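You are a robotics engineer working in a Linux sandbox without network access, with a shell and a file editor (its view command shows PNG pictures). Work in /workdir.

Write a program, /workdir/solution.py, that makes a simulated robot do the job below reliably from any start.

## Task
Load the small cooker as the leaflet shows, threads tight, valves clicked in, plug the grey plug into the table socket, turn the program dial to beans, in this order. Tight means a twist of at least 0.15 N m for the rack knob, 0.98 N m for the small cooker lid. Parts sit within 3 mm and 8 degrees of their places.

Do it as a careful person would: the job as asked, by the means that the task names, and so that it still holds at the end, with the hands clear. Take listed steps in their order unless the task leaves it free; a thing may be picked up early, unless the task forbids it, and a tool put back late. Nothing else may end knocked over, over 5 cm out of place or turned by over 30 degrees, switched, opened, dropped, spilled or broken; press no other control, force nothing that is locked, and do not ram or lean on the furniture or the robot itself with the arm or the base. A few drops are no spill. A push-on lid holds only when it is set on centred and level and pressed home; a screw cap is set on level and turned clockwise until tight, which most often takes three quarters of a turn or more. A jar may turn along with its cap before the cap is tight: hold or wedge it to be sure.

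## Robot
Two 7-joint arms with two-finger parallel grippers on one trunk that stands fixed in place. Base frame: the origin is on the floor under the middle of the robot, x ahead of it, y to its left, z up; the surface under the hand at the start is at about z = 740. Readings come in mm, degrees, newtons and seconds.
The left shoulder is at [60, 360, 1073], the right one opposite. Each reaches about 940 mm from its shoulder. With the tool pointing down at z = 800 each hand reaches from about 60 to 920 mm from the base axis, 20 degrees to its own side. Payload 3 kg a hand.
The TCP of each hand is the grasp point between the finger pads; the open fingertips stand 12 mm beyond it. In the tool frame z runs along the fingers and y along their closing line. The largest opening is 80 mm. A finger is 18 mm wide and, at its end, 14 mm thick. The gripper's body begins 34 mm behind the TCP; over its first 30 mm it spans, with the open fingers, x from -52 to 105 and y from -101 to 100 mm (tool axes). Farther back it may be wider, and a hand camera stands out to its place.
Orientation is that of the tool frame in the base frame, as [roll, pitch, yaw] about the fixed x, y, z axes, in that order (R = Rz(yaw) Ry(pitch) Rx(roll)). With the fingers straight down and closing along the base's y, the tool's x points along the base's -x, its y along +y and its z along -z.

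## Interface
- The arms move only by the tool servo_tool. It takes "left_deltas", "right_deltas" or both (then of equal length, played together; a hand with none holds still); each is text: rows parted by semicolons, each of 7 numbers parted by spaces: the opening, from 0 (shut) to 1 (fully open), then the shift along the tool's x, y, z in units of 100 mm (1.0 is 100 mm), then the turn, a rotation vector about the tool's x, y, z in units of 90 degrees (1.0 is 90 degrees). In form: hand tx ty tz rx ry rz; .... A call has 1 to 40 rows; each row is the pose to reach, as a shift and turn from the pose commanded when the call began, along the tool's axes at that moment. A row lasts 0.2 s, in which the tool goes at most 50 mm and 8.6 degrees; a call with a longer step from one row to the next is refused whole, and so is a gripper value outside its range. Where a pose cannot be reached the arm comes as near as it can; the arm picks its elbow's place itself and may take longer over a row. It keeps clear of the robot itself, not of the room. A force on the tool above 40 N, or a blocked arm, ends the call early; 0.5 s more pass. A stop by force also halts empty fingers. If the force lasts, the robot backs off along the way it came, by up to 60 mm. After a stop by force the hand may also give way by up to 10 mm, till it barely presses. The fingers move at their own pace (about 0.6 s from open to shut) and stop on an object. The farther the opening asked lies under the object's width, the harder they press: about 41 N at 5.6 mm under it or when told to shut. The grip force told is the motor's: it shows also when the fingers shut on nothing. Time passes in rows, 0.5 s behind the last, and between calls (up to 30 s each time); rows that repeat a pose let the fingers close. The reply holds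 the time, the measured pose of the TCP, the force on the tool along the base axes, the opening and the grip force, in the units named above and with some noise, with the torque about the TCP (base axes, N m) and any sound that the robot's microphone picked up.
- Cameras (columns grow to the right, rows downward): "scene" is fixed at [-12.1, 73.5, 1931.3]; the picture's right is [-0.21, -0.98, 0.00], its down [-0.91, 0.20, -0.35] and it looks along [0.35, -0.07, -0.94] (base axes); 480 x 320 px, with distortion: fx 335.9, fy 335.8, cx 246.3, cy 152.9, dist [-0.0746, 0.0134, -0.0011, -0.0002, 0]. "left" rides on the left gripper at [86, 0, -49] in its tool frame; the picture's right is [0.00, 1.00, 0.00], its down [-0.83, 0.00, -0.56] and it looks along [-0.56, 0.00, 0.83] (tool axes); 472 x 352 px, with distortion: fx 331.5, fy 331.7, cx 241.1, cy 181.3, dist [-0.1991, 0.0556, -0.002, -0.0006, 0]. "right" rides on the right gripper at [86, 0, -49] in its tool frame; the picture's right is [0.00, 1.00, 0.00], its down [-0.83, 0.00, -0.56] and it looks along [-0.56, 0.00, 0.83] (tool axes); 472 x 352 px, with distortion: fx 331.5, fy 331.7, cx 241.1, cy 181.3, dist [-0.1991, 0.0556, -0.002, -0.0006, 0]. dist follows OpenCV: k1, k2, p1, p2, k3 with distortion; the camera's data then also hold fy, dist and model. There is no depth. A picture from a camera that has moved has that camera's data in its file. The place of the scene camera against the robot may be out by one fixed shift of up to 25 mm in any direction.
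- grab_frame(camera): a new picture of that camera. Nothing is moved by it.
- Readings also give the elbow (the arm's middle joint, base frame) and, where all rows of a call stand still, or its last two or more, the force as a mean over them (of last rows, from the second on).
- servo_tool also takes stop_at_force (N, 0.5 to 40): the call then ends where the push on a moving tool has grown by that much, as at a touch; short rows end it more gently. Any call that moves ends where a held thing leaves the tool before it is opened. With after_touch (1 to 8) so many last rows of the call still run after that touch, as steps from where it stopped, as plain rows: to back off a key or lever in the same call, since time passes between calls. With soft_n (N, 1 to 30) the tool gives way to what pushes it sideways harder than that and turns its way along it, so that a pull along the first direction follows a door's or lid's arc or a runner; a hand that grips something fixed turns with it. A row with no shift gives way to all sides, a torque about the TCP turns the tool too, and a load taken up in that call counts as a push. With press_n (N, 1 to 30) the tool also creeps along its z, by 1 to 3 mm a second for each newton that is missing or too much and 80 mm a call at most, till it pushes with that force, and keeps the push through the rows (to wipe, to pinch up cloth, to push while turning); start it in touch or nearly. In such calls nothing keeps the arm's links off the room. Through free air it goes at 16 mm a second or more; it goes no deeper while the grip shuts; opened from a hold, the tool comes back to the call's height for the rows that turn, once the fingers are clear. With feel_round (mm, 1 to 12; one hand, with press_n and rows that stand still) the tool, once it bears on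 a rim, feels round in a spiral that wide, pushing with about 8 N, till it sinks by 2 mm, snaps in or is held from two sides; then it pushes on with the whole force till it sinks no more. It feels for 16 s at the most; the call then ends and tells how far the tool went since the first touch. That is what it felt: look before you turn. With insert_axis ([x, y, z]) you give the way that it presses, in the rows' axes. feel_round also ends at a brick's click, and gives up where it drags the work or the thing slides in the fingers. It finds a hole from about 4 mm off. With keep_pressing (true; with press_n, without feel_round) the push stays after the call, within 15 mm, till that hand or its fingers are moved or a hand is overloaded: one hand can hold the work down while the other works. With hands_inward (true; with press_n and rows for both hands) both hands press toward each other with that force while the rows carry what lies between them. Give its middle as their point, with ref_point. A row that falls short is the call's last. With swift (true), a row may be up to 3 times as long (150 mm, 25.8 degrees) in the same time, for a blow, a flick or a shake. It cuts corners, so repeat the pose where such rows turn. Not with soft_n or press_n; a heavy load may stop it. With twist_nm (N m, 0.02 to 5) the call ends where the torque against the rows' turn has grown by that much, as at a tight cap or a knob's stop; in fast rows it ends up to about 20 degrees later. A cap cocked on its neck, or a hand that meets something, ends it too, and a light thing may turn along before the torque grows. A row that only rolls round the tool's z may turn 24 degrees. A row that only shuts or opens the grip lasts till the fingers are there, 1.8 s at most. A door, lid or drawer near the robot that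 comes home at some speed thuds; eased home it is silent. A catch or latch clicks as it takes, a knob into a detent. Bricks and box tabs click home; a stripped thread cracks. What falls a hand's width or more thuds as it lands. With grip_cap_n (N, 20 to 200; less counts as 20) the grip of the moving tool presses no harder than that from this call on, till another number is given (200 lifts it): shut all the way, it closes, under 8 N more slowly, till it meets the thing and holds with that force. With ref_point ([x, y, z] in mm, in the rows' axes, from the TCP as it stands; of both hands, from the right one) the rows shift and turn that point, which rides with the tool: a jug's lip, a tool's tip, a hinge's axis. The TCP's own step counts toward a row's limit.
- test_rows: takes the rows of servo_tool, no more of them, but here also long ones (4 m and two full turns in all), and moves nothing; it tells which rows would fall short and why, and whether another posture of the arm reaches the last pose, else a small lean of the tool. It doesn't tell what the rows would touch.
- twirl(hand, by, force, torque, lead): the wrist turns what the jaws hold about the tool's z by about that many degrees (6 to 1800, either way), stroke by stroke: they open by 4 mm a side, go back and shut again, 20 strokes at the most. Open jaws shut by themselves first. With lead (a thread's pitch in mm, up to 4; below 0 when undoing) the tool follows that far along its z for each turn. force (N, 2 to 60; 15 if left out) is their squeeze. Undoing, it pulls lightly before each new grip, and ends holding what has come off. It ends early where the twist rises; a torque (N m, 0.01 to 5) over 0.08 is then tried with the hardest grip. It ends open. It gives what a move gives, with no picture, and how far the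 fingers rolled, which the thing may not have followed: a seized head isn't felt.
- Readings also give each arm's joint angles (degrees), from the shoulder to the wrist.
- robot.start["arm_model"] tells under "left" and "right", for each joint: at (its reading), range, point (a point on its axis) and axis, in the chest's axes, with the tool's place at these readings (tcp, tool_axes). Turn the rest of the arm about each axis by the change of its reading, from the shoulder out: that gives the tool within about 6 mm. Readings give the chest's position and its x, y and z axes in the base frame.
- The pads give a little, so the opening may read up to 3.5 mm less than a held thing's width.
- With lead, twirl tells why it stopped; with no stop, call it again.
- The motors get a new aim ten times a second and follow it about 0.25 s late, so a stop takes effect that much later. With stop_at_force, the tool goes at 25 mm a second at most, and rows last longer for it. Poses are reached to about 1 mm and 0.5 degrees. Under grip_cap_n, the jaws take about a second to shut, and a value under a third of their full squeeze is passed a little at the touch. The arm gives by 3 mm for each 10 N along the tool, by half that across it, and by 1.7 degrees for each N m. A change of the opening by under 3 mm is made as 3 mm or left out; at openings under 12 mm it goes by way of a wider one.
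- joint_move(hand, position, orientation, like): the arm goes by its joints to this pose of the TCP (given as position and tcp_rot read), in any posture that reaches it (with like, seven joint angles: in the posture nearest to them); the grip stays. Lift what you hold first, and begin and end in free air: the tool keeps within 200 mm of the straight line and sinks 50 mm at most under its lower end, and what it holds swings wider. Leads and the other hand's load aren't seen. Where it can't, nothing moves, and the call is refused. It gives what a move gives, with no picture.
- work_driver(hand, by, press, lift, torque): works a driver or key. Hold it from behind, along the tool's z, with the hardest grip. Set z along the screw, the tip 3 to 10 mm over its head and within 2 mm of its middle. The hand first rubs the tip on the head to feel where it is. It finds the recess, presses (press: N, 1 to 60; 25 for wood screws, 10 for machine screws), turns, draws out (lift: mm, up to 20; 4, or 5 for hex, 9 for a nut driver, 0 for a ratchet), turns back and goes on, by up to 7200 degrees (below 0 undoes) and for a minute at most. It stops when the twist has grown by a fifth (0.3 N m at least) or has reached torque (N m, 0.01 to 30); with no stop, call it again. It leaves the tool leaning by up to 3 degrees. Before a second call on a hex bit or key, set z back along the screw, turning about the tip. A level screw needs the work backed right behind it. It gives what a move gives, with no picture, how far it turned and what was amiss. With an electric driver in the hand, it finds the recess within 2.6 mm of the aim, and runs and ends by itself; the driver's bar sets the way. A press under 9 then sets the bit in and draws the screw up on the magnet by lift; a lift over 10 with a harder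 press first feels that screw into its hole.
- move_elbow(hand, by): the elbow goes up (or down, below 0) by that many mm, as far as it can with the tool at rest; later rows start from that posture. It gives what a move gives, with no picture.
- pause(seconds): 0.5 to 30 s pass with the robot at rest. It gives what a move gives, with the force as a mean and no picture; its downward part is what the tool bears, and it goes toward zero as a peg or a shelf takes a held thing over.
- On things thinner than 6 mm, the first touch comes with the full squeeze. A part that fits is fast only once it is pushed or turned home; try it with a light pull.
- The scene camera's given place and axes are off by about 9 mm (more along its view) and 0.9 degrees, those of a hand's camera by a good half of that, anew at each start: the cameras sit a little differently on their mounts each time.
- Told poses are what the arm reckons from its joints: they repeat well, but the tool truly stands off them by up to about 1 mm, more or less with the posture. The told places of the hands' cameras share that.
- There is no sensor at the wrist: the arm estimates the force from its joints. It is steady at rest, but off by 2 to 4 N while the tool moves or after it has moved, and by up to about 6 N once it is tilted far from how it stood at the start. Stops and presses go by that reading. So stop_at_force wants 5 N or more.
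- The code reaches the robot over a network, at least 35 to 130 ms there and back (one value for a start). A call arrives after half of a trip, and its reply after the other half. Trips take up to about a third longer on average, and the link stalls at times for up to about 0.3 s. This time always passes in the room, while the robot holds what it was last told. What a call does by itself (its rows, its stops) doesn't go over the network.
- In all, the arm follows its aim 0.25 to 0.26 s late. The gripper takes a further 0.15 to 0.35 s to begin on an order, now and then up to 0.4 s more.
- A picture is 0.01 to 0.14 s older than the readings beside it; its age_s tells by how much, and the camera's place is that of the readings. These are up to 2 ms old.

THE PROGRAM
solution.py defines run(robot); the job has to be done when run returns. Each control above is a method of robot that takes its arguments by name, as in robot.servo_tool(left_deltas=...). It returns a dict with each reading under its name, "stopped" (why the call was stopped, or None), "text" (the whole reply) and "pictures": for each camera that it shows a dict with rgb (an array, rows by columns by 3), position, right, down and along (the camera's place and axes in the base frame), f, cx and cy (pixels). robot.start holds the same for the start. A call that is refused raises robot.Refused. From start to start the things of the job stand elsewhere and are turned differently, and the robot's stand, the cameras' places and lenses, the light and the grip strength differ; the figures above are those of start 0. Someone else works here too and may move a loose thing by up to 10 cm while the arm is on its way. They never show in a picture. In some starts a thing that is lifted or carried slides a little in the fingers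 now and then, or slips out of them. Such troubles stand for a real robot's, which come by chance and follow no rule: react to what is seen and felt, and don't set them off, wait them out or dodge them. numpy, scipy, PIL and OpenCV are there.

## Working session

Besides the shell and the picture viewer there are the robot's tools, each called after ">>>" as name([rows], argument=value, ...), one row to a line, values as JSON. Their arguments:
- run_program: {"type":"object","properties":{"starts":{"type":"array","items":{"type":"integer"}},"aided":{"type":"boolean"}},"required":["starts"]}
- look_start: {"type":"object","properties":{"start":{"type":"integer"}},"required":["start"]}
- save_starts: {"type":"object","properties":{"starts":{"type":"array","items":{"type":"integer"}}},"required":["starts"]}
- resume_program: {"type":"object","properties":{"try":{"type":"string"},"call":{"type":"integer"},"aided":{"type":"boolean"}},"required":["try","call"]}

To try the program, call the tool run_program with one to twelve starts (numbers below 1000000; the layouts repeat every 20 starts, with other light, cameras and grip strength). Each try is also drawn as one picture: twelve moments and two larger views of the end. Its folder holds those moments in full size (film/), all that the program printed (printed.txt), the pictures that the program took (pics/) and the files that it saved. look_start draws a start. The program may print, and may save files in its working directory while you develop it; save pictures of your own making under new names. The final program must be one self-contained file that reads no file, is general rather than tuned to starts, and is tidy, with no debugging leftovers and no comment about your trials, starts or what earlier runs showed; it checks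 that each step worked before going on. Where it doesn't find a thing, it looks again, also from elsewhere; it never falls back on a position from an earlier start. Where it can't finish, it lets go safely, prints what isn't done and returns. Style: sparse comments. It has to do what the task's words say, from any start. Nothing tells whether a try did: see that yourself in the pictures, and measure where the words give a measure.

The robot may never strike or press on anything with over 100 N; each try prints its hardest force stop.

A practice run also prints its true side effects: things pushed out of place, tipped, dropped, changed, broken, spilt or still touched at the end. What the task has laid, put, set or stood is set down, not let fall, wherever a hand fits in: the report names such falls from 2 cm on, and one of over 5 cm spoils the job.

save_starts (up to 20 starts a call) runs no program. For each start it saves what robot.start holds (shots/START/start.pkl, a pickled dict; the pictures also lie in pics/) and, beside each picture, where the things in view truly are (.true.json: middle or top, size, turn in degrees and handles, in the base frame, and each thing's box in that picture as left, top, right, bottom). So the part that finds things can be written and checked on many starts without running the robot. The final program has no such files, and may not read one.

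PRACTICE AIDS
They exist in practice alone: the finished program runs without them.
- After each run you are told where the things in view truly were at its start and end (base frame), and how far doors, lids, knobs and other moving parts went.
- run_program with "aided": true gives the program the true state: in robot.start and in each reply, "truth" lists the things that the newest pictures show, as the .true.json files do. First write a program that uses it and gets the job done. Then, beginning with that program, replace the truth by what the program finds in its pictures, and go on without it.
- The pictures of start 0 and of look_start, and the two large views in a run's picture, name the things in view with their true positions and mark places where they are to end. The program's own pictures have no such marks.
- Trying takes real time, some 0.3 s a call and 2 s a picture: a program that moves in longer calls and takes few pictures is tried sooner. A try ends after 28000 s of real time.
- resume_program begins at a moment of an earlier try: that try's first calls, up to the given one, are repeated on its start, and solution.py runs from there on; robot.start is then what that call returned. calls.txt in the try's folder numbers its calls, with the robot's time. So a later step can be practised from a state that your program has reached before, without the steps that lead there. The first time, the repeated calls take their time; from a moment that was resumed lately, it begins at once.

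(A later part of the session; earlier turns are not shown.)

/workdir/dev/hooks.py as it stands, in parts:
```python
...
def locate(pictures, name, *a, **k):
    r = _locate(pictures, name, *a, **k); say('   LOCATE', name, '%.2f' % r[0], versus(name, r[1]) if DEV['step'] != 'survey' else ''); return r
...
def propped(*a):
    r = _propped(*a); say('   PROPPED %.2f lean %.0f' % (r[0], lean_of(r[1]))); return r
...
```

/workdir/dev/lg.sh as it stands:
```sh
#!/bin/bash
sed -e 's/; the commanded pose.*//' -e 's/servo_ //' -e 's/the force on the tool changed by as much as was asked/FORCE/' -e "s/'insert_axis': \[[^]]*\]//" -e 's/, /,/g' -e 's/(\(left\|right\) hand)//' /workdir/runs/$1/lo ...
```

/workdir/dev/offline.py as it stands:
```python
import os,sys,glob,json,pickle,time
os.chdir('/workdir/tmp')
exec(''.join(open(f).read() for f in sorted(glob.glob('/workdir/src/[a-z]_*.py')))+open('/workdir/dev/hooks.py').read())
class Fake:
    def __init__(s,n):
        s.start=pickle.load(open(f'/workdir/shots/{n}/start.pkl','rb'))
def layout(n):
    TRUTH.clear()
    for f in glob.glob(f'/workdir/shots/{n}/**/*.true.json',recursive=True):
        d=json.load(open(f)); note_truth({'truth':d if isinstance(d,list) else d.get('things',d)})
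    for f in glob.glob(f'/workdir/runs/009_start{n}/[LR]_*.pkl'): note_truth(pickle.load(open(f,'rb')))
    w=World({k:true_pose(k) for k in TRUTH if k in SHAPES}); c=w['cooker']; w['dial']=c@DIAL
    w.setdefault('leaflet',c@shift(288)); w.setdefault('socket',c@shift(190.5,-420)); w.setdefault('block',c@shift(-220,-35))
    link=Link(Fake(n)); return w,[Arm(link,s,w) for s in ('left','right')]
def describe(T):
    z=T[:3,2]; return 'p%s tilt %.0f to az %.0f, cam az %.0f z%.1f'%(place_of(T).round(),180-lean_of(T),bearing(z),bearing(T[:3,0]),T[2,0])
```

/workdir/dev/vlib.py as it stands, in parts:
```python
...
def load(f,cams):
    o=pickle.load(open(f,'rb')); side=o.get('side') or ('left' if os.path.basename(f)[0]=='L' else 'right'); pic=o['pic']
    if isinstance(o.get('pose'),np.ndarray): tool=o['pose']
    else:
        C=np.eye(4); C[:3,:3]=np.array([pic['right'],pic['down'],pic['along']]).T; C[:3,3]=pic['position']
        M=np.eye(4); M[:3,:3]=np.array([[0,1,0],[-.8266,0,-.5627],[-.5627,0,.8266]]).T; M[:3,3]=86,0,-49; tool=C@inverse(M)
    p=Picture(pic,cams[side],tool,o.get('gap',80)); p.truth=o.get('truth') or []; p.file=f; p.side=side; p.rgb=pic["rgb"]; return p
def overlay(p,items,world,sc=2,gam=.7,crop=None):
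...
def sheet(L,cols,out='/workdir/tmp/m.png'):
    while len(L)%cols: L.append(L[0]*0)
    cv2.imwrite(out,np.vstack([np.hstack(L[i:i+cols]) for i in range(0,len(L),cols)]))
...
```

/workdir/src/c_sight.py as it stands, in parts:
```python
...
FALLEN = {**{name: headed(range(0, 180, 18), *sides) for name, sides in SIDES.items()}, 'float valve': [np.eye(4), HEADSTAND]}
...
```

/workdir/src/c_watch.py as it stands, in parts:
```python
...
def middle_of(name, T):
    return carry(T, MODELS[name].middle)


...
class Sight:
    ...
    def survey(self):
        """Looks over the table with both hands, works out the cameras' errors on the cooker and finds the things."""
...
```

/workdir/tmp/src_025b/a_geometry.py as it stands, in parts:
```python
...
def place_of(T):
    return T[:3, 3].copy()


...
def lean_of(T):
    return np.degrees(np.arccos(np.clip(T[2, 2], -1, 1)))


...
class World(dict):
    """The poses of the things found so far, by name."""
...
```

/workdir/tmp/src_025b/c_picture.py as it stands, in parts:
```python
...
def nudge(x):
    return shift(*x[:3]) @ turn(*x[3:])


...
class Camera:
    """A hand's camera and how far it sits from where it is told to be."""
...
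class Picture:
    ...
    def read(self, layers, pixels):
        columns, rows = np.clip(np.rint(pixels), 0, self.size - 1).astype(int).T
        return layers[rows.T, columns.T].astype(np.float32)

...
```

```bash
cd /workdir; dev/lg.sh 026_start0 250 | awk '/STEP pot/{p=1} p' | head -34; echo; dev/lg.sh 026_start6 250 | awk '/STEP pot/{p=1} p' | grep -a -A22 DROP | head -40
```

```text
STEP pot real 256 cpu 58
TODO {'pot': np.int64(0),'knob': np.int64(10),'steam valve': np.int64(50),'spoon': np.int64(50)}
PLAN pot left 8.4 [664.3 325.1 862. ] [578.8  51.  939. ] 0
#52 t103 l  p[664.7,325.7,981.0] r[-179.9,0.3,107.6] F[-0.9,1.5,1.3] M[-0.14,-0.07,-0.06] gap 40.0 q[2,15,2,112,0,52,-69] 
   look 053_pot l
   REFIT pot True rate 0.81 share 0.57 moved [ 0.  -0.2  0. ] at [576.6 297.3 740. ] err [-0.4  1.3  0. ] yaw 2.5/-80 tilt 0.0/0
#54 t105 l  p[663.8,324.6,893.9] r[180.0,-0.2,107.5] F[1.2,1.4,-0.9] M[-0.1,0.16,-0.1] gap 40.0 q[2,23,2,115,-1,42,-68] 
#55 t108 l {'stop_at_force': 9} p[664.4,324.6,862.1] r[180.0,-0.2,107.5] F[-0.2,1.8,-0.3] M[-0.09,0.01,-0.08] gap 40.0 q[2,26,2,115,-2,38,-68] 
#56 t110 l {'grip_cap_n': 200} p[664.5,324.6,862.2] r[-179.9,0.2,107.6] F[-0.9,1.6,1.5] M[0.29,0.08,0.03] gap 2.9 q[1,26,2,115,-1,38,-68] 
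#57 t113 l  p[654.5,324.2,924.1] r[179.8,0.2,107.5] F[0.7,-0.1,-4.7] M[0.1,-0.27,-0.26] gap 2.9 q[1,18,2,117,-1,44,-68] 
#59 t117 l  p[579.1,50.3,1085.5] r[-179.7,0.1,104.9] F[-0.6,2.9,-4.5] M[-0.21,-0.45,-0.07] gap 2.9 q[16,10,16,104,-2,66,-43] 
DROP pot 0 [ 489.9   26.9 1043. ]
#60 t118 l  p[578.8,51.0,1084.9] r[-179.6,0.1,105.0] F[-0.4,2.6,1.0] M[-0.21,0.12,-0.09] gap 15.0 q[16,10,16,105,-2,66,-43] 
#61 t120 l  p[578.6,50.9,1084.7] r[-179.7,0.1,105.0] F[-0.7,2.7,0.7] M[-0.22,0.09,-0.07] gap 9.6 q[16,10,16,105,-2,66,-42] 
FAILURE the pot slipped in the hand
#62 t121 l  p[578.6,50.9,1084.6] r[-179.6,0.1,105.0] F[-0.8,2.6,0.7] M[-0.21,0.09,-0.1] gap 9.6 q[16,10,16,105,-2,66,-42] 
#64 t124 l  p[656.6,332.4,1026.5] r[179.2,0.3,107.3] F[-4.5,1.5,-0.5] M[0.16,-0.14,-0.17] gap 9.9 q[0,10,3,112,-1,57,-70] stops so far: 1,the hardest at 40 N | stopped in row 12 : the force on the tool passed its limit at 40 N (the readings are from 
FAILURE the left hand was stopped on its way (stopped in row 12 : the force on the tool passed its limit at 40 N (the readings are from after the stop)
#65 t126 l  p[656.6,332.2,1026.6] r[179.2,0.3,107.3] F[-3.8,1.7,-0.8] M[0.16,-0.21,-0.16] gap 9.9 q[0,10,3,112,-1,57,-70] stops so far: 1,the hardest at 40 N
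#67 t127 l  p[660.1,340.2,1013.2] r[178.3,0.5,108.1] F[-0.5,3.7,1.2] M[0.24,0.01,-0.29] gap 9.9 q[-1,11,3,113,-1,54,-70] stops so far: 2,the hardest at 53 N | stopped in row 4 : the force on the tool passed its limit at 53 N (the readings are from af
FAILURE the left hand was stopped on its way (stopped in row 4 : the force on the tool passed its limit at 53 N (the readings are from after the stop)
#68 t128 l  p[659.3,340.0,1013.4] r[178.1,0.6,108.0] F[-0.1,2.2,0.8] M[0.16,0.06,-0.24] gap 9.9 q[-1,11,3,114,-1,53,-70] stops so far: 2,the hardest at 53 N
#70 t130 l  p[660.2,342.3,1008.3] r[177.7,0.9,108.0] F[-0.1,1.1,2.0] M[-0.02,-0.17,-0.14] gap 9.9 q[-1,11,3,114,-1,52,-70] stops so far: 3,the hardest at 53 N | stopped in row 4 : the force on the tool passed its limit at 40 N (the readings are from 
FAILURE the left hand was stopped on its way (stopped in row 4 : the force on the tool passed its limit at 40 N (the readings are from after the stop)
#71 t131 l  p[660.2,342.5,1008.1] r[177.8,0.9,108.0] F[-0.3,0.6,1.9] M[-0.02,-0.11,-0.15] gap 9.9 q[-1,11,3,114,0,52,-70] stops so far: 3,the hardest at 53 N
#73 t132 l  p[660.6,348.1,992.1] r[177.3,0.4,108.7] F[1.7,2.4,-4.8] M[0.14,-0.2,-0.06] gap 3.5 q[-1,12,2,115,-1,50,-69] stops so far: 4,the hardest at 53 N | stopped in row 4 : the force on the tool passed its limit at 40 N (the readings are from aft
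FAILURE the left hand was stopped on its way (stopped in row 4 : the force on the tool passed its limit at 40 N (the readings are from after the stop)
#74 t134 l  p[661.1,348.2,994.0] r[177.9,1.0,108.2] F[2.4,2.3,-5.0] M[0.1,-0.05,-0.13] gap 3.5 q[-1,12,2,115,0,50,-70] stops so far: 4,the hardest at 53 N
#76 t135 l  p[660.6,345.8,989.7] r[178.2,1.6,108.5] F[2.1,4.5,-0.3] M[0.01,-0.21,-0.12] gap 3.5 q[-1,13,3,115,0,50,-70] stops so far: 5,the hardest at 53 N | stopped in row 4 : the force on the tool passed its limit at 43 N (the readings are from aft
FAILURE the left hand was stopped on its way (stopped in row 4 : the force on the tool passed its limit at 43 N (the readings are from after the stop)
#77 t136 l {'stop_at_force': 7} p[661.4,346.4,988.9] r[178.2,1.9,108.4] F[1.4,3.0,-3.0] M[0.24,-0.24,-0.23] gap 3.5 q[-2,13,3,115,1,50,-71] stops so far: 5,the hardest at 53 N | stopped in row 3 : FORCE
#78 t138 l  p[660.1,347.0,989.5] r[177.9,1.2,108.1] F[-1.7,3.4,2.2] M[0.12,-0.19,-0.3] gap 18.6 q[-1,13,3,115,0,50,-70] stops so far: 5,the hardest at 53 N
#79 t140 l  p[655.7,346.5,1108.5] r[178.3,1.3,108.6] F[-0.7,1.6,1.4] M[-0.05,-0.11,-0.04] gap 17.9 q[-2,6,3,106,0,66,-70] heard: thud | stops so far: 5,the hardest at 53 N
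#81 t142 l  p[655.7,346.5,1108.4] r[178.3,1.3,108.6] F[-0.8,1.6,1.4] M[-0.06,-0.12,-0.05] gap 17.9 q[-2,6,3,106,0,66,-70] stops so far: 5,the hardest at 53 N

DROP pot 10 [ 542.   -12.3 1059.6]
#61 t112 l  p[629.6,11.5,1102.6] r[179.9,0.0,105.3] F[0.1,-0.4,1.1] M[-0.06,0.16,-0.1] gap 16.1 q[19,21,15,86,-6,74,-40] 
#62 t113 l  p[629.6,11.5,1102.5] r[179.9,0.0,105.3] F[0.4,-0.6,1.0] M[-0.04,0.19,-0.1] gap 0.0 q[19,21,15,86,-6,74,-40] 
FAILURE the pot slipped in the hand
#63 t115 l  p[629.6,11.5,1102.5] r[179.9,0.0,105.3] F[0.1,-1.0,1.0] M[0.0,0.16,-0.1] gap 0.0 q[19,21,15,86,-6,74,-40] 
#64 t116 l  p[629.6,11.5,1102.5] r[179.9,0.0,105.3] F[0.4,-0.4,0.8] M[-0.05,0.19,-0.1] gap 60.5 q[19,21,15,86,-6,74,-40] 
#65 t118 l  p[629.7,12.0,1161.6] r[179.9,0.0,105.3] F[0.7,-0.5,0.7] M[-0.18,0.03,-0.05] gap 60.5 q[20,21,15,77,-6,82,-40] 
#67 t122 l  p[400.5,600.1,1150.5] r[179.9,0.0,-145.0] F[-0.5,0.1,-0.4] M[-0.26,0.09,0.0] gap 60.5 q[-18,-27,-14,133,-7,73,6] 
#69 t127 r  p[574.2,-149.2,1134.1] r[-179.8,-3.8,-86.6] F[-0.3,-0.7,-1.3] M[0.32,-0.16,-0.13] gap 79.9 q[16,0,8,109,-4,72,-69] 
#70 t128 r  p[575.2,-149.0,1131.5] r[179.7,-3.9,-87.2] F[-0.8,0.0,-0.2] M[0.26,-0.22,-0.11] gap 79.9 q[16,0,8,109,-4,72,-68] 
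   look 071_pot r
#73 t132 r  p[401.5,-600.8,1150.4] r[179.9,0.3,145.2] F[-0.1,-1.0,0.4] M[0.17,-0.03,0.08] gap 79.9 q[-20,-26,-12,133,-6,73,5] 
#74 t133 r  p[400.1,-600.5,1149.5] r[-179.7,-0.1,145.3] F[0.4,-0.1,0.6] M[0.14,0.01,0.07] gap 79.9 q[-21,-26,-12,133,-6,73,5] 
#76 t137 l  p[454.2,76.6,1130.8] r[-179.8,-3.9,143.4] F[0.1,-1.8,-0.7] M[0.24,0.04,0.0] gap 79.9 q[15,-11,19,121,4,74,-4] 
   look 077_pot l
   REFIT cooker True rate 0.35 share 1.00 moved [-0.4  0.2  0. ] at [539.1 -22.3 740. ] err [-0.9  1.7  0. ] yaw -0.2/0 tilt 0.0/0
SEARCH pot [ 541.   -12.8 1059.9]
#79 t141 l  p[399.4,600.2,1151.0] r[179.8,-0.1,-145.0] F[0.3,-0.5,-0.1] M[-0.18,0.07,-0.09] gap 79.9 q[-18,-27,-15,133,-7,73,6] 
#81 t145 r  p[534.3,-7.1,1076.9] r[179.8,-24.1,149.8] F[-1.5,-0.1,-0.8] M[0.19,-0.19,0.06] gap 79.9 q[9,15,24,99,16,79,58] 
#82 t146 r  p[531.2,-8.1,1074.2] r[179.8,-24.0,149.8] F[-1.4,1.2,-0.3] M[0.14,-0.17,0.11] gap 79.9 q[9,15,24,100,16,78,58] 
   look 083_pot r
#85 t149 r  p[418.0,-84.0,1063.8] r[179.6,1.0,-149.3] F[-2.2,-1.5,0.4] M[0.25,-0.32,0.01] gap 79.9 q[13,-18,23,138,8,58,0] stops so far: 1,the hardest at 40 N | stopped in row 12 : the force on the tool passed its limit at 40 N (the readings are from
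FAILURE the right hand was stopped on its way (stopped in row 12 : the force on the tool passed its limit at 40 N (the readings are from after the stop)
```

View /workdir/runs/026_start0/film.png

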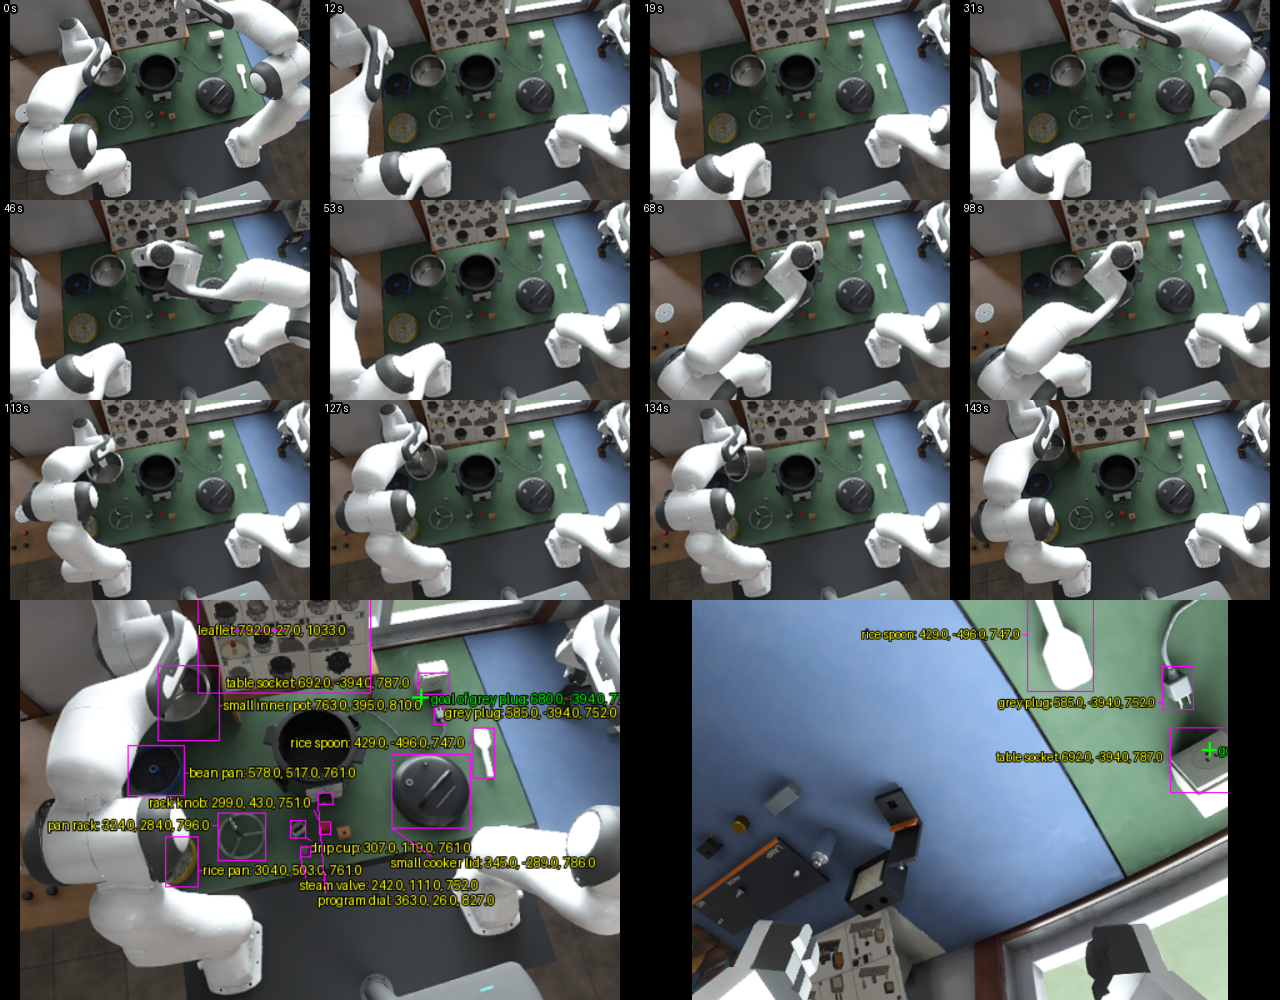

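```bash
cd /workdir; grep -a "^DROP\|^ONCOOKER" runs/026_start*/log.txt | cut -c6-200
```

```text
026_start0/log.txt:DROP pot 0 [ 489.9   26.9 1043. ]
026_start1/log.txt:DROP bean pan 25 [ 546.5   -1.3 1004. ]
026_start1/log.txt:ONCOOKER bean pan True mid [539.8 -28.4 843.8] lean 0 axis 0 true [540.0, -28.0, 840.0] 147.0 0
026_start1/log.txt:DROP knob 0 [541.2 -28.4 956.9]
026_start1/log.txt:ONCOOKER knob True mid [540.1 -28.1 919.5] lean 0 axis 0 true [540.0, -28.0, 920.0] 26.0 0
026_start1/log.txt:DROP lid 0 [ 540.5  -24.9 1019.1]
026_start1/log.txt:ONCOOKER lid True mid [540.1 -24.1 971.7] lean 0 axis 0 true [540.0, -24.0, 972.0] -54.0 0
026_start1/log.txt:DROP drip cup 0 [ 603.2 -143.3  928.5]
026_start1/log.txt:ONCOOKER drip cup True mid [ 603.  -142.   877.2] lean 0 axis 0 true [603.0, -142.0, 876.0] 28.0 0
026_start1/log.txt:ONCOOKER drip cup False true [760.0, -196.0, 752.0] -108.0 90
026_start1/log.txt:ONCOOKER drip cup False true [760.0, -196.0, 752.0] -108.0 90
026_start1/log.txt:ONCOOKER drip cup False true [760.0, -196.0, 752.0] -108.0 90
026_start2/log.txt:DROP rack 0 [ 591.   -73.8 1039.3]
026_start2/log.txt:ONCOOKER rack True mid [590.5 -72.9 865. ] lean 0 axis 0 true [590.0, -73.0, 859.0] 154.0 0
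026_start2/log.txt:DROP steam valve 25 [ 624.  -118.2 1072.9]
026_start2/log.txt:ONCOOKER steam valve True mid [ 600.2 -125.8  983.5] lean 92 axis -2 true [600.0, -126.0, 984.0] -92.0 90
026_start3/log.txt:DROP bean pan 50 [ 502.3  -77.4 1001.8]
026_start3/log.txt:ONCOOKER bean pan False true [503.0, -79.0, 961.0] 63.0 0
026_start3/log.txt:ONCOOKER bean pan False true [503.0, -79.0, 961.0] 63.0 0
026_start3/log.txt:ONCOOKER bean pan False true [503.0, -79.0, 961.0] 63.0 0
026_start3/log.txt:ONCOOKER bean pan False true [503.0, -79.0, 961.0] 63.0 0
026_start4/log.txt:DROP rice pan 0 [539.5 -23.5 996.1]
026_start4/log.txt:ONCOOKER rice pan True mid [541.5 -23.1 885.7] lean 0 axis 0 true [541.0, -24.0, 882.0] 94.0 0
026_start4/log.txt:DROP lid 0 [ 540.6  -22.1 1017. ]
026_start4/log.txt:ONCOOKER lid True mid [540.3 -23.4 971.6] lean 0 axis 0 true [540.0, -24.0, 972.0] -54.0 0
026_start4/log.txt:DROP drip cup 50 [ 574.6 -178.8  927.2]
026_start4/log.txt:DROP spoon 10 [ 474.9   84.  1146.1]
026_start4/log.txt:ONCOOKER spoon False true [476.0, 80.0, 955.0] 27.0 4
026_start4/log.txt:ONCOOKER spoon False true [476.0, 80.0, 955.0] 27.0 4
026_start4/log.txt:ONCOOKER spoon False true [476.0, 80.0, 955.0] 27.0 4
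026_start4/log.txt:ONCOOKER spoon False true [476.0, 80.0, 955.0] 27.0 4
026_start5/log.txt:DROP rack 0 [ 639.2  -23.7 1039.6]
026_start5/log.txt:ONCOOKER rack True mid [639.3 -21.1 864.5] lean 0 axis 0 true [640.0, -22.0, 859.0] 34.0 0
026_start5/log.txt:DROP bean pan 25 [ 640.7    1.6 1004.3]
026_start5/log.txt:ONCOOKER bean pan False true [640.0, -36.0, 922.0] 143.0 44
026_start5/log.txt:ONCOOKER bean pan False true [640.0, -36.0, 922.0] 143.0 44
026_start5/log.txt:ONCOOKER bean pan False true [640.0, -36.0, 922.0] 143.0 44
026_start5/log.txt:ONCOOKER bean pan False true [640.0, -36.0, 922.0] 143.0 44
026_start6/log.txt:DROP pot 10 [ 542.   -12.3 1059.6]
026_start6/log.txt:ONCOOKER pot False true [461.0, -12.0, 972.0] 9.0 51
026_start6/log.txt:ONCOOKER pot False true [454.0, -15.0, 972.0] 19.0 50
026_start6/log.txt:ONCOOKER pot False true [447.0, -17.0, 971.0] 32.0 48
026_start6/log.txt:ONCOOKER pot False true [439.0, -18.0, 973.0] 48.0 51
026_start7/log.txt:DROP rice pan 0 [587.6 -25.5 995.4]
026_start7/log.txt:ONCOOKER rice pan True mid [590.3 -23.1 885.9] lean 0 axis 0 true [591.0, -24.0, 882.0] -97.0 0
026_start7/log.txt:DROP lid 0 [ 588.1  -22.2 1019.4]
026_start7/log.txt:ONCOOKER lid True mid [589.5 -23.  971.8] lean 0 axis 0 true [590.0, -24.0, 972.0] -54.0 0
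026_start7/log.txt:DROP steam valve 0 [ 646.6  -59.  1030.3]
026_start7/log.txt:DROP float valve 0 [ 647.9   17.7 1025.7]
026_start7/log.txt:ONCOOKER float valve False true [621.0, -4.0, 978.0] 125.0 91
026_start7/log.txt:ONCOOKER float valve False true [621.0, -4.0, 978.0] 125.0 91
026_start7/log.txt:ONCOOKER float valve False true [621.0, -4.0, 978.0] 125.0 91
026_start7/log.txt:ONCOOKER float valve False true [621.0, -4.0, 978.0] 125.0 91
```

```bash
cd /workdir; dev/lg.sh 026_start1 230 | awk '/ONCOOKER drip cup True/{p=1} p' | head -16; cat dev/vlib.py; for s in 3 5 7; do dev/lg.sh 026_start$s 200 | grep -a -B14 -m1 "ONCOOKER.*False" | grep -av "^#"; done
```

```text
ONCOOKER drip cup True mid [ 603.  -142.   877.2] lean 0 axis 0 true [603.0,-142.0,876.0] 28.0 0
PLAN drip cup right 9.6 [ 603.  -142.   897.3] [ 602.6 -142.2  895.5] 40
#781 t1372 r  p[624.3,-182.3,951.2] r[-179.8,39.9,-61.7] F[1.8,-2.0,0.9] M[0.09,0.09,0.14] gap 58.0 q[-11,25,21,107,31,68,-126] stops so far: 1,the hardest at 40 N
   look 782_drip r
   REFIT drip cup True rate 0.70 share 1.00 moved [ 3.2 -5.8  0. ] at [ 606.3 -147.7  855.8] err [ 3.3 -5.7  0.8] yaw 28.3/28 tilt 0.0/0
#783 t1374 r  p[616.0,-165.0,921.5] r[-180.0,40.0,-61.8] F[1.8,-1.9,1.1] M[0.03,0.14,0.28] gap 58.0 q[-10,27,21,109,32,64,-127] stops so far: 1,the hardest at 40 N
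#784 t1377 r {'stop_at_force': 9} p[606.1,-147.7,897.3] r[-180.0,40.0,-61.8] F[1.7,-1.6,0.5] M[0.16,0.06,0.23] gap 58.0 q[-9,29,22,110,33,60,-127] stops so far: 1,the hardest at 40 N
#785 t1379 r {'grip_cap_n': 25} p[606.1,-147.8,897.4] r[-180.0,40.0,-61.8] F[1.6,-1.8,0.5] M[0.17,0.05,0.23] gap 39.7 q[-9,29,22,110,33,60,-127] stops so far: 1,the hardest at 40 N
#786 t1382 r  p[606.1,-182.9,960.0] r[179.7,39.8,-61.9] F[1.9,-2.8,-0.3] M[0.19,0.18,0.08] gap 39.9 q[-12,22,22,110,32,68,-126] stops so far: 1,the hardest at 40 N
#788 t1384 r  p[608.8,-154.4,951.2] r[-179.5,39.4,-62.1] F[10.1,-21.9,5.0] M[-0.16,-0.05,0.17] gap 39.9 q[-10,23,23,110,33,64,-125] stops so far: 1,the hardest at 40 N
#789 t1385 r  p[606.6,-144.8,952.4] r[-179.5,39.8,-62.2] F[17.6,-25.7,9.7] M[0.09,-0.05,-0.06] gap 39.9 q[-10,23,23,110,33,64,-124] stops so far: 1,the hardest at 40 N
#791 t1387 r  p[513.7,-134.1,1184.7] r[179.5,40.8,-61.3] F[0.8,-2.3,0.2] M[0.05,0.05,0.1] gap 39.7 q[-13,-5,23,111,40,90,-115] stops so far: 1,the hardest at 40 N
#792 t1388 r  p[519.8,-145.1,1190.4] r[-179.2,39.8,-62.3] F[0.8,-1.3,0.1] M[0.12,-0.02,0.12] gap 39.7 q[-13,-6,23,111,40,89,-114] stops so far: 1,the hardest at 40 N
#793 t1389 joint_ r  p[520.0,-142.2,1189.5] r[179.6,40.0,-62.2] F[1.1,-2.6,0.9] M[0.13,-0.04,0.2] gap 39.7 q[-13,-5,23,110,40,90,-114] stops so far: 1,the hardest at 40 N
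#795 t1391 r  p[608.3,-147.5,956.4] r[-178.8,40.0,-61.4] F[5.8,-13.0,14.9] M[0.25,-0.23,0.21] gap 39.7 q[-5,22,18,110,36,65,-126] stops so far: 1,the hardest at 40 N
#796 t1392 r  p[608.3,-147.5,956.2] r[-178.6,39.9,-61.3] F[14.3,-19.2,28.0] M[0.52,-0.33,0.12] gap 39.7 q[-5,22,18,110,36,65,-126] stops so far: 1,the hardest at 40 N
exec(open('/workdir/dev/offline.py').read())
np.set_printoptions(precision=2, suppress=True, linewidth=200)
def truth_world(truth, prior=None):
    TRUTH.clear(); note_truth({'truth':truth}); w=World()
    for k in TRUTH:
        if k in MODELS and k!='leaflet':
            w[k]=true_pose(k)
    return w
def load(f,cams):
    o=pickle.load(open(f,'rb')); side=o.get('side') or ('left' if os.path.basename(f)[0]=='L' else 'right'); pic=o['pic']
    if isinstance(o.get('pose'),np.ndarray): tool=o['pose']
    else:
        C=np.eye(4); C[:3,:3]=np.array([pic['right'],pic['down'],pic['along']]).T; C[:3,3]=pic['position']
        M=np.eye(4); M[:3,:3]=np.array([[0,1,0],[-.8266,0,-.5627],[-.5627,0,.8266]]).T; M[:3,3]=86,0,-49; tool=C@inverse(M)
    p=Picture(pic,cams[side],tool,o.get('gap',80)); p.truth=o.get('truth') or []; p.file=f; p.side=side; p.rgb=pic["rgb"]; return p
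def overlay(p,items,world,sc=2,gam=.7,crop=None):
    im=cv2.resize((255*(p.rgb[...,::-1]/255.)**gam).astype(np.uint8),None,fx=sc,fy=sc,interpolation=cv2.INTER_CUBIC); us=[]
    for name,T in items:
        e,s,_=p.features(name,T,world); m=MODELS[name]
        for u in p.project(carry(T,m.points[e]))[0]:
            cv2.circle(im,tuple(np.round((u+.5)*sc-.5).astype(int).tolist()),1,(255,0,255),-1); us.append((u+.5)*sc)
    if crop:
        us=np.array(us) if us else np.zeros((1,2)); im=cv2.getRectSubPix(im,crop,tuple(np.round((us.min(0)+us.max(0))/2).tolist()))
    im=np.ascontiguousarray(im[::-1,::-1]); cv2.putText(im,'/'.join(getattr(p,'file','').split('/')[-2:])[:-4],(3,12),0,.4,(0,255,255),1); return im
def sheet(L,cols,out='/workdir/tmp/m.png'):
    while len(L)%cols: L.append(L[0]*0)
    cv2.imwrite(out,np.vstack([np.hstack(L[i:i+cols]) for i in range(0,len(L),cols)]))
FLAT=(3,3,0,0,0,3)

def dataset(d):
    cams={'left':Camera(),'right':Camera()}; S=[]; shared={}; last=World()
    files=sorted(glob.glob(d+'/[LR]_*.pkl')+glob.glob(d+'/*_look.pkl')+glob.glob(d+'/*_over.pkl')*('009' not in d))
    for f in files:
        p=load(f,cams); w=truth_world(p.truth)
        for k in list(w):
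            t=TRUTH[k]
            if (k in('float valve','spoon') and 5<t['tilt']<85) or (k not in ('float valve','spoon','plug','dial','socket') and t.get('tilt',0)>2): del w[k]
            elif k=='float valve' and t['tilt']>60 and t['foot_top_z']!=[740,754]: del w[k]
        last.update(w); last['leaflet']=last['cooker']@shift(288) if 'cooker' in last else np.eye(4); p.world=World(last); p.items=[]
        for k,T in w.items():
            if k=='dial' and 'cooker' not in w: continue
            key=(k,)+tuple(T.round(1).ravel())
            up=T[2,3]>760 and k!='dial'
            u=shared.setdefault(key,Unknown(k,T,(1,1,.5*up,0,0,2) if k!='dial' else (1,1,1,1,0,0)))
            if p.features(k,T,p.world)[2]>.3: p.items.append(u); S.append((p,u))
    return cams,S
_features=Picture.features
Picture.features=lambda s,name,T,world:_features(s,name,T,getattr(s,'world',world))

def survey_set(d):
    cams={'left':Camera(),'right':Camera()}
    P=[load(f,cams) for f in sorted(glob.glob(d+'/*_[LR][oic][01].pkl'))]; w=World()
    for p in P: w.update(truth_world(p.truth))
    w['leaflet']=w['cooker']@shift(288); w['dial']=w['cooker']@DIAL@turn(x=-120)
    return cams,P,w
SURVEYS=[d for d in sorted(glob.glob('/workdir/runs/01[23]_start*')) if len(glob.glob(d+'/*_L*.pkl'))>5]
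def calibrated(d):
    cams,P,w=survey_set(d)
    for dd,errs,ww in pickle.load(open('/workdir/tmp/survey_fits.pkl','rb')):
        if dd==d:
            for k in cams: cams[k].error=errs[k].copy(); cams[k].offset=nudge(errs[k])
            return cams,P,World(ww)
def err(name,T,R):
    if T is None: return np.array([999,0])
    m=MODELS[name].middle; sym={'rack':120,'block':90,'drip cup':180}.get(name,360); a=bearing((T@inverse(R))[:3,0])
    if name in('pot','bean pan','rice pan','knob','steam valve'): a=0; m=m*vec(0,0,1)
    if name in('rack','block','drip cup'): m=m*vec(0,0,1)
    return np.array([norm(carry(T,m)-carry(R,m)),(a+sym/2)%sym-sym/2])
   look 187_bean r
   look 190_bean r
   LOCATE bean pan 0.00 
FAILURE the bean pan was not found
   look 193_bean r
   look 197_bean r
   look 200_bean r
   LOCATE bean pan 0.00 
   REFIT bean pan False rate 0.02 share 0.91 moved [0. 0. 0.] at [ 488.9 -123.8  819. ] err [ -14.1  -44.8 -121. ] yaw -0.2/63 tilt 0.0/0
ONCOOKER bean pan False true [503.0,-79.0,961.0] 63.0 0
   look 300_bean r
   look 303_bean r
   LOCATE bean pan 0.00 
FAILURE the bean pan was not found
   look 306_bean r
   look 309_bean r
   look 312_bean r
   LOCATE bean pan 0.00 
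   REFIT bean pan False rate 0.06 share 0.94 moved [0. 0. 0.] at [638.9 -23.3 819. ] err [-1.1 12.7 -7. ] yaw 0.2/143 tilt 0.0/44
ONCOOKER bean pan False true [640.0,-36.0,922.0] 143.0 44
   look 668_float r
   look 671_float r
   LOCATE float valve 0.00 
FAILURE the float valve was not found
   look 674_float r
   look 677_float r
   look 680_float r
   LOCATE float valve 0.00 
   REFIT float valve False rate 0.00 share 0.70 moved [0. 0. 0.] at [645.3  17.5 972.5] err [24.3 21.5  6.5] yaw -90.2/-55 tilt 0.0/91
ONCOOKER float valve False true [621.0,-4.0,978.0] 125.0 91
```

```bash
cd /workdir; cat dev/offline.py; cat > dev/t46.py <<'EOF'
exec(open('/workdir/dev/vlib.py').read())
import time
def pics(run, nums):
    out = []
    for n in nums:
        f = glob.glob('/workdir/runs/%s/%03d_*.pkl' % (run, n))[0]; o = pickle.load(open(f, 'rb'))
        cam = Camera(); cam.error = o['error']; cam.offset = nudge(o['error'])
        p = load(f, {o['side']: cam}); out.append(p)
    return out, World(o['world']), pickle.load(open('/workdir/runs/%s/survey.pkl' % run, 'rb'))[1]
if __name__ == '__main__':
  L = []
  for run, nums, name, hs in [('026_start7', (674, 677, 680), 'float valve', (232,)), ('026_start3', (193, 197, 200), 'bean pan', (147, 175, 200)), ('026_start5', (306, 309, 312), 'bean pan', (147, 175, 200))]:
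    P, w, outline = pics(run, nums); top = place_of(w['cooker']); items = []
    for h in hs:
        t = time.time(); r, T = locate(P, name, w, outline, top, h, FALLEN.get(name, ())); print(run, h, r, None if T is None else middle_of(name, T), time.time() - t)
        if T is not None:
            r, T = propped(P, name, T, w); print('   propped', r, middle_of(name, T), lean_of(T), time.time() - t); items = [(name, T)]
    L += [overlay(p, items, w, 1) for p in P]
  sheet(L, 3)
EOF
export OMP_NUM_THREADS=1 OPENBLAS_NUM_THREADS=1; python dev/t46.py
```

```text
import os,sys,glob,json,pickle,time
os.chdir('/workdir/tmp')
exec(''.join(open(f).read() for f in sorted(glob.glob('/workdir/src/[a-z]_*.py')))+open('/workdir/dev/hooks.py').read())
class Fake:
    def __init__(s,n):
        s.start=pickle.load(open(f'/workdir/shots/{n}/start.pkl','rb'))
def layout(n):
    TRUTH.clear()
    for f in glob.glob(f'/workdir/shots/{n}/**/*.true.json',recursive=True):
        d=json.load(open(f)); note_truth({'truth':d if isinstance(d,list) else d.get('things',d)})
    for f in glob.glob(f'/workdir/runs/009_start{n}/[LR]_*.pkl'): note_truth(pickle.load(open(f,'rb')))
    w=World({k:true_pose(k) for k in TRUTH if k in SHAPES}); c=w['cooker']; w['dial']=c@DIAL
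    w.setdefault('leaflet',c@shift(288)); w.setdefault('socket',c@shift(190.5,-420)); w.setdefault('block',c@shift(-220,-35))
    link=Link(Fake(n)); return w,[Arm(link,s,w) for s in ('left','right')]
def describe(T):
    z=T[:3,2]; return 'p%s tilt %.0f to az %.0f, cam az %.0f z%.1f'%(place_of(T).round(),180-lean_of(T),bearing(z),bearing(T[:3,0]),T[2,0])Traceback (most recent call last):
  File "/workdir/dev/t46.py", line 15, in <module>
    t = time.time(); r, T = locate(P, name, w, outline, top, h, FALLEN.get(name, ())); print(run, h, r, None if T is None else middle_of(name, T), time.time() - t)
                            ~~~~~~^^^^^^^^^^^^^^^^^^^^^^^^^^^^^^^^^^^^^^^^^^^^^^^^^^^
  File "<string>", line 2236, in locate
  File "<string>", line 2194, in say
KeyError: 'log'
```

View /workdir/tmp/m.png

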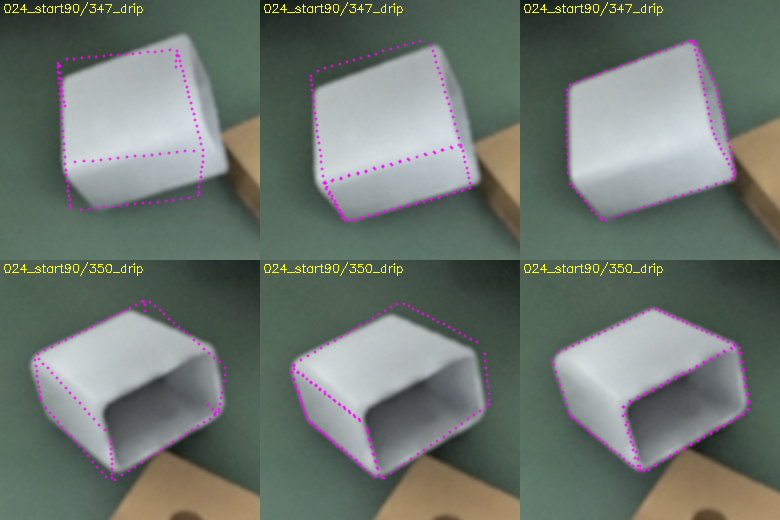

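```bash
cd /workdir; sed -i 's/^import time$/import time; DEV["log"] = open("\/dev\/null", "w")/' dev/t46.py; export OMP_NUM_THREADS=1 OPENBLAS_NUM_THREADS=1; python dev/t46.py
```

```text
026_start7 232 0 None 0.010350704193115234
026_start3 147 0 None 0.00842905044555664
026_start3 175 0 None 0.4814181327819824
026_start3 200 0.7825074774358982 [501.74 -79.37 964.66] 0.224442720413208
   propped 0.7609689479576232 [501.6  -79.42 964.87] 0.9219948878357126 0.9800529479980469
026_start5 147 0.19590385065261845 [637.04 -34.12 911.66] 0.43653225898742676
   propped 0.23763255444355005 [637.76 -37.35 915.78] 4.093348872460484 1.2645862102508545
026_start5 175 0.19785216267917147 [630.69 -32.23 939.66] 0.14946484565734863
   propped 0.22568369948599498 [630.76 -34.25 939.76] 5.1495610798391445 1.035383939743042
026_start5 200 0 None 0.009312629699707031
```

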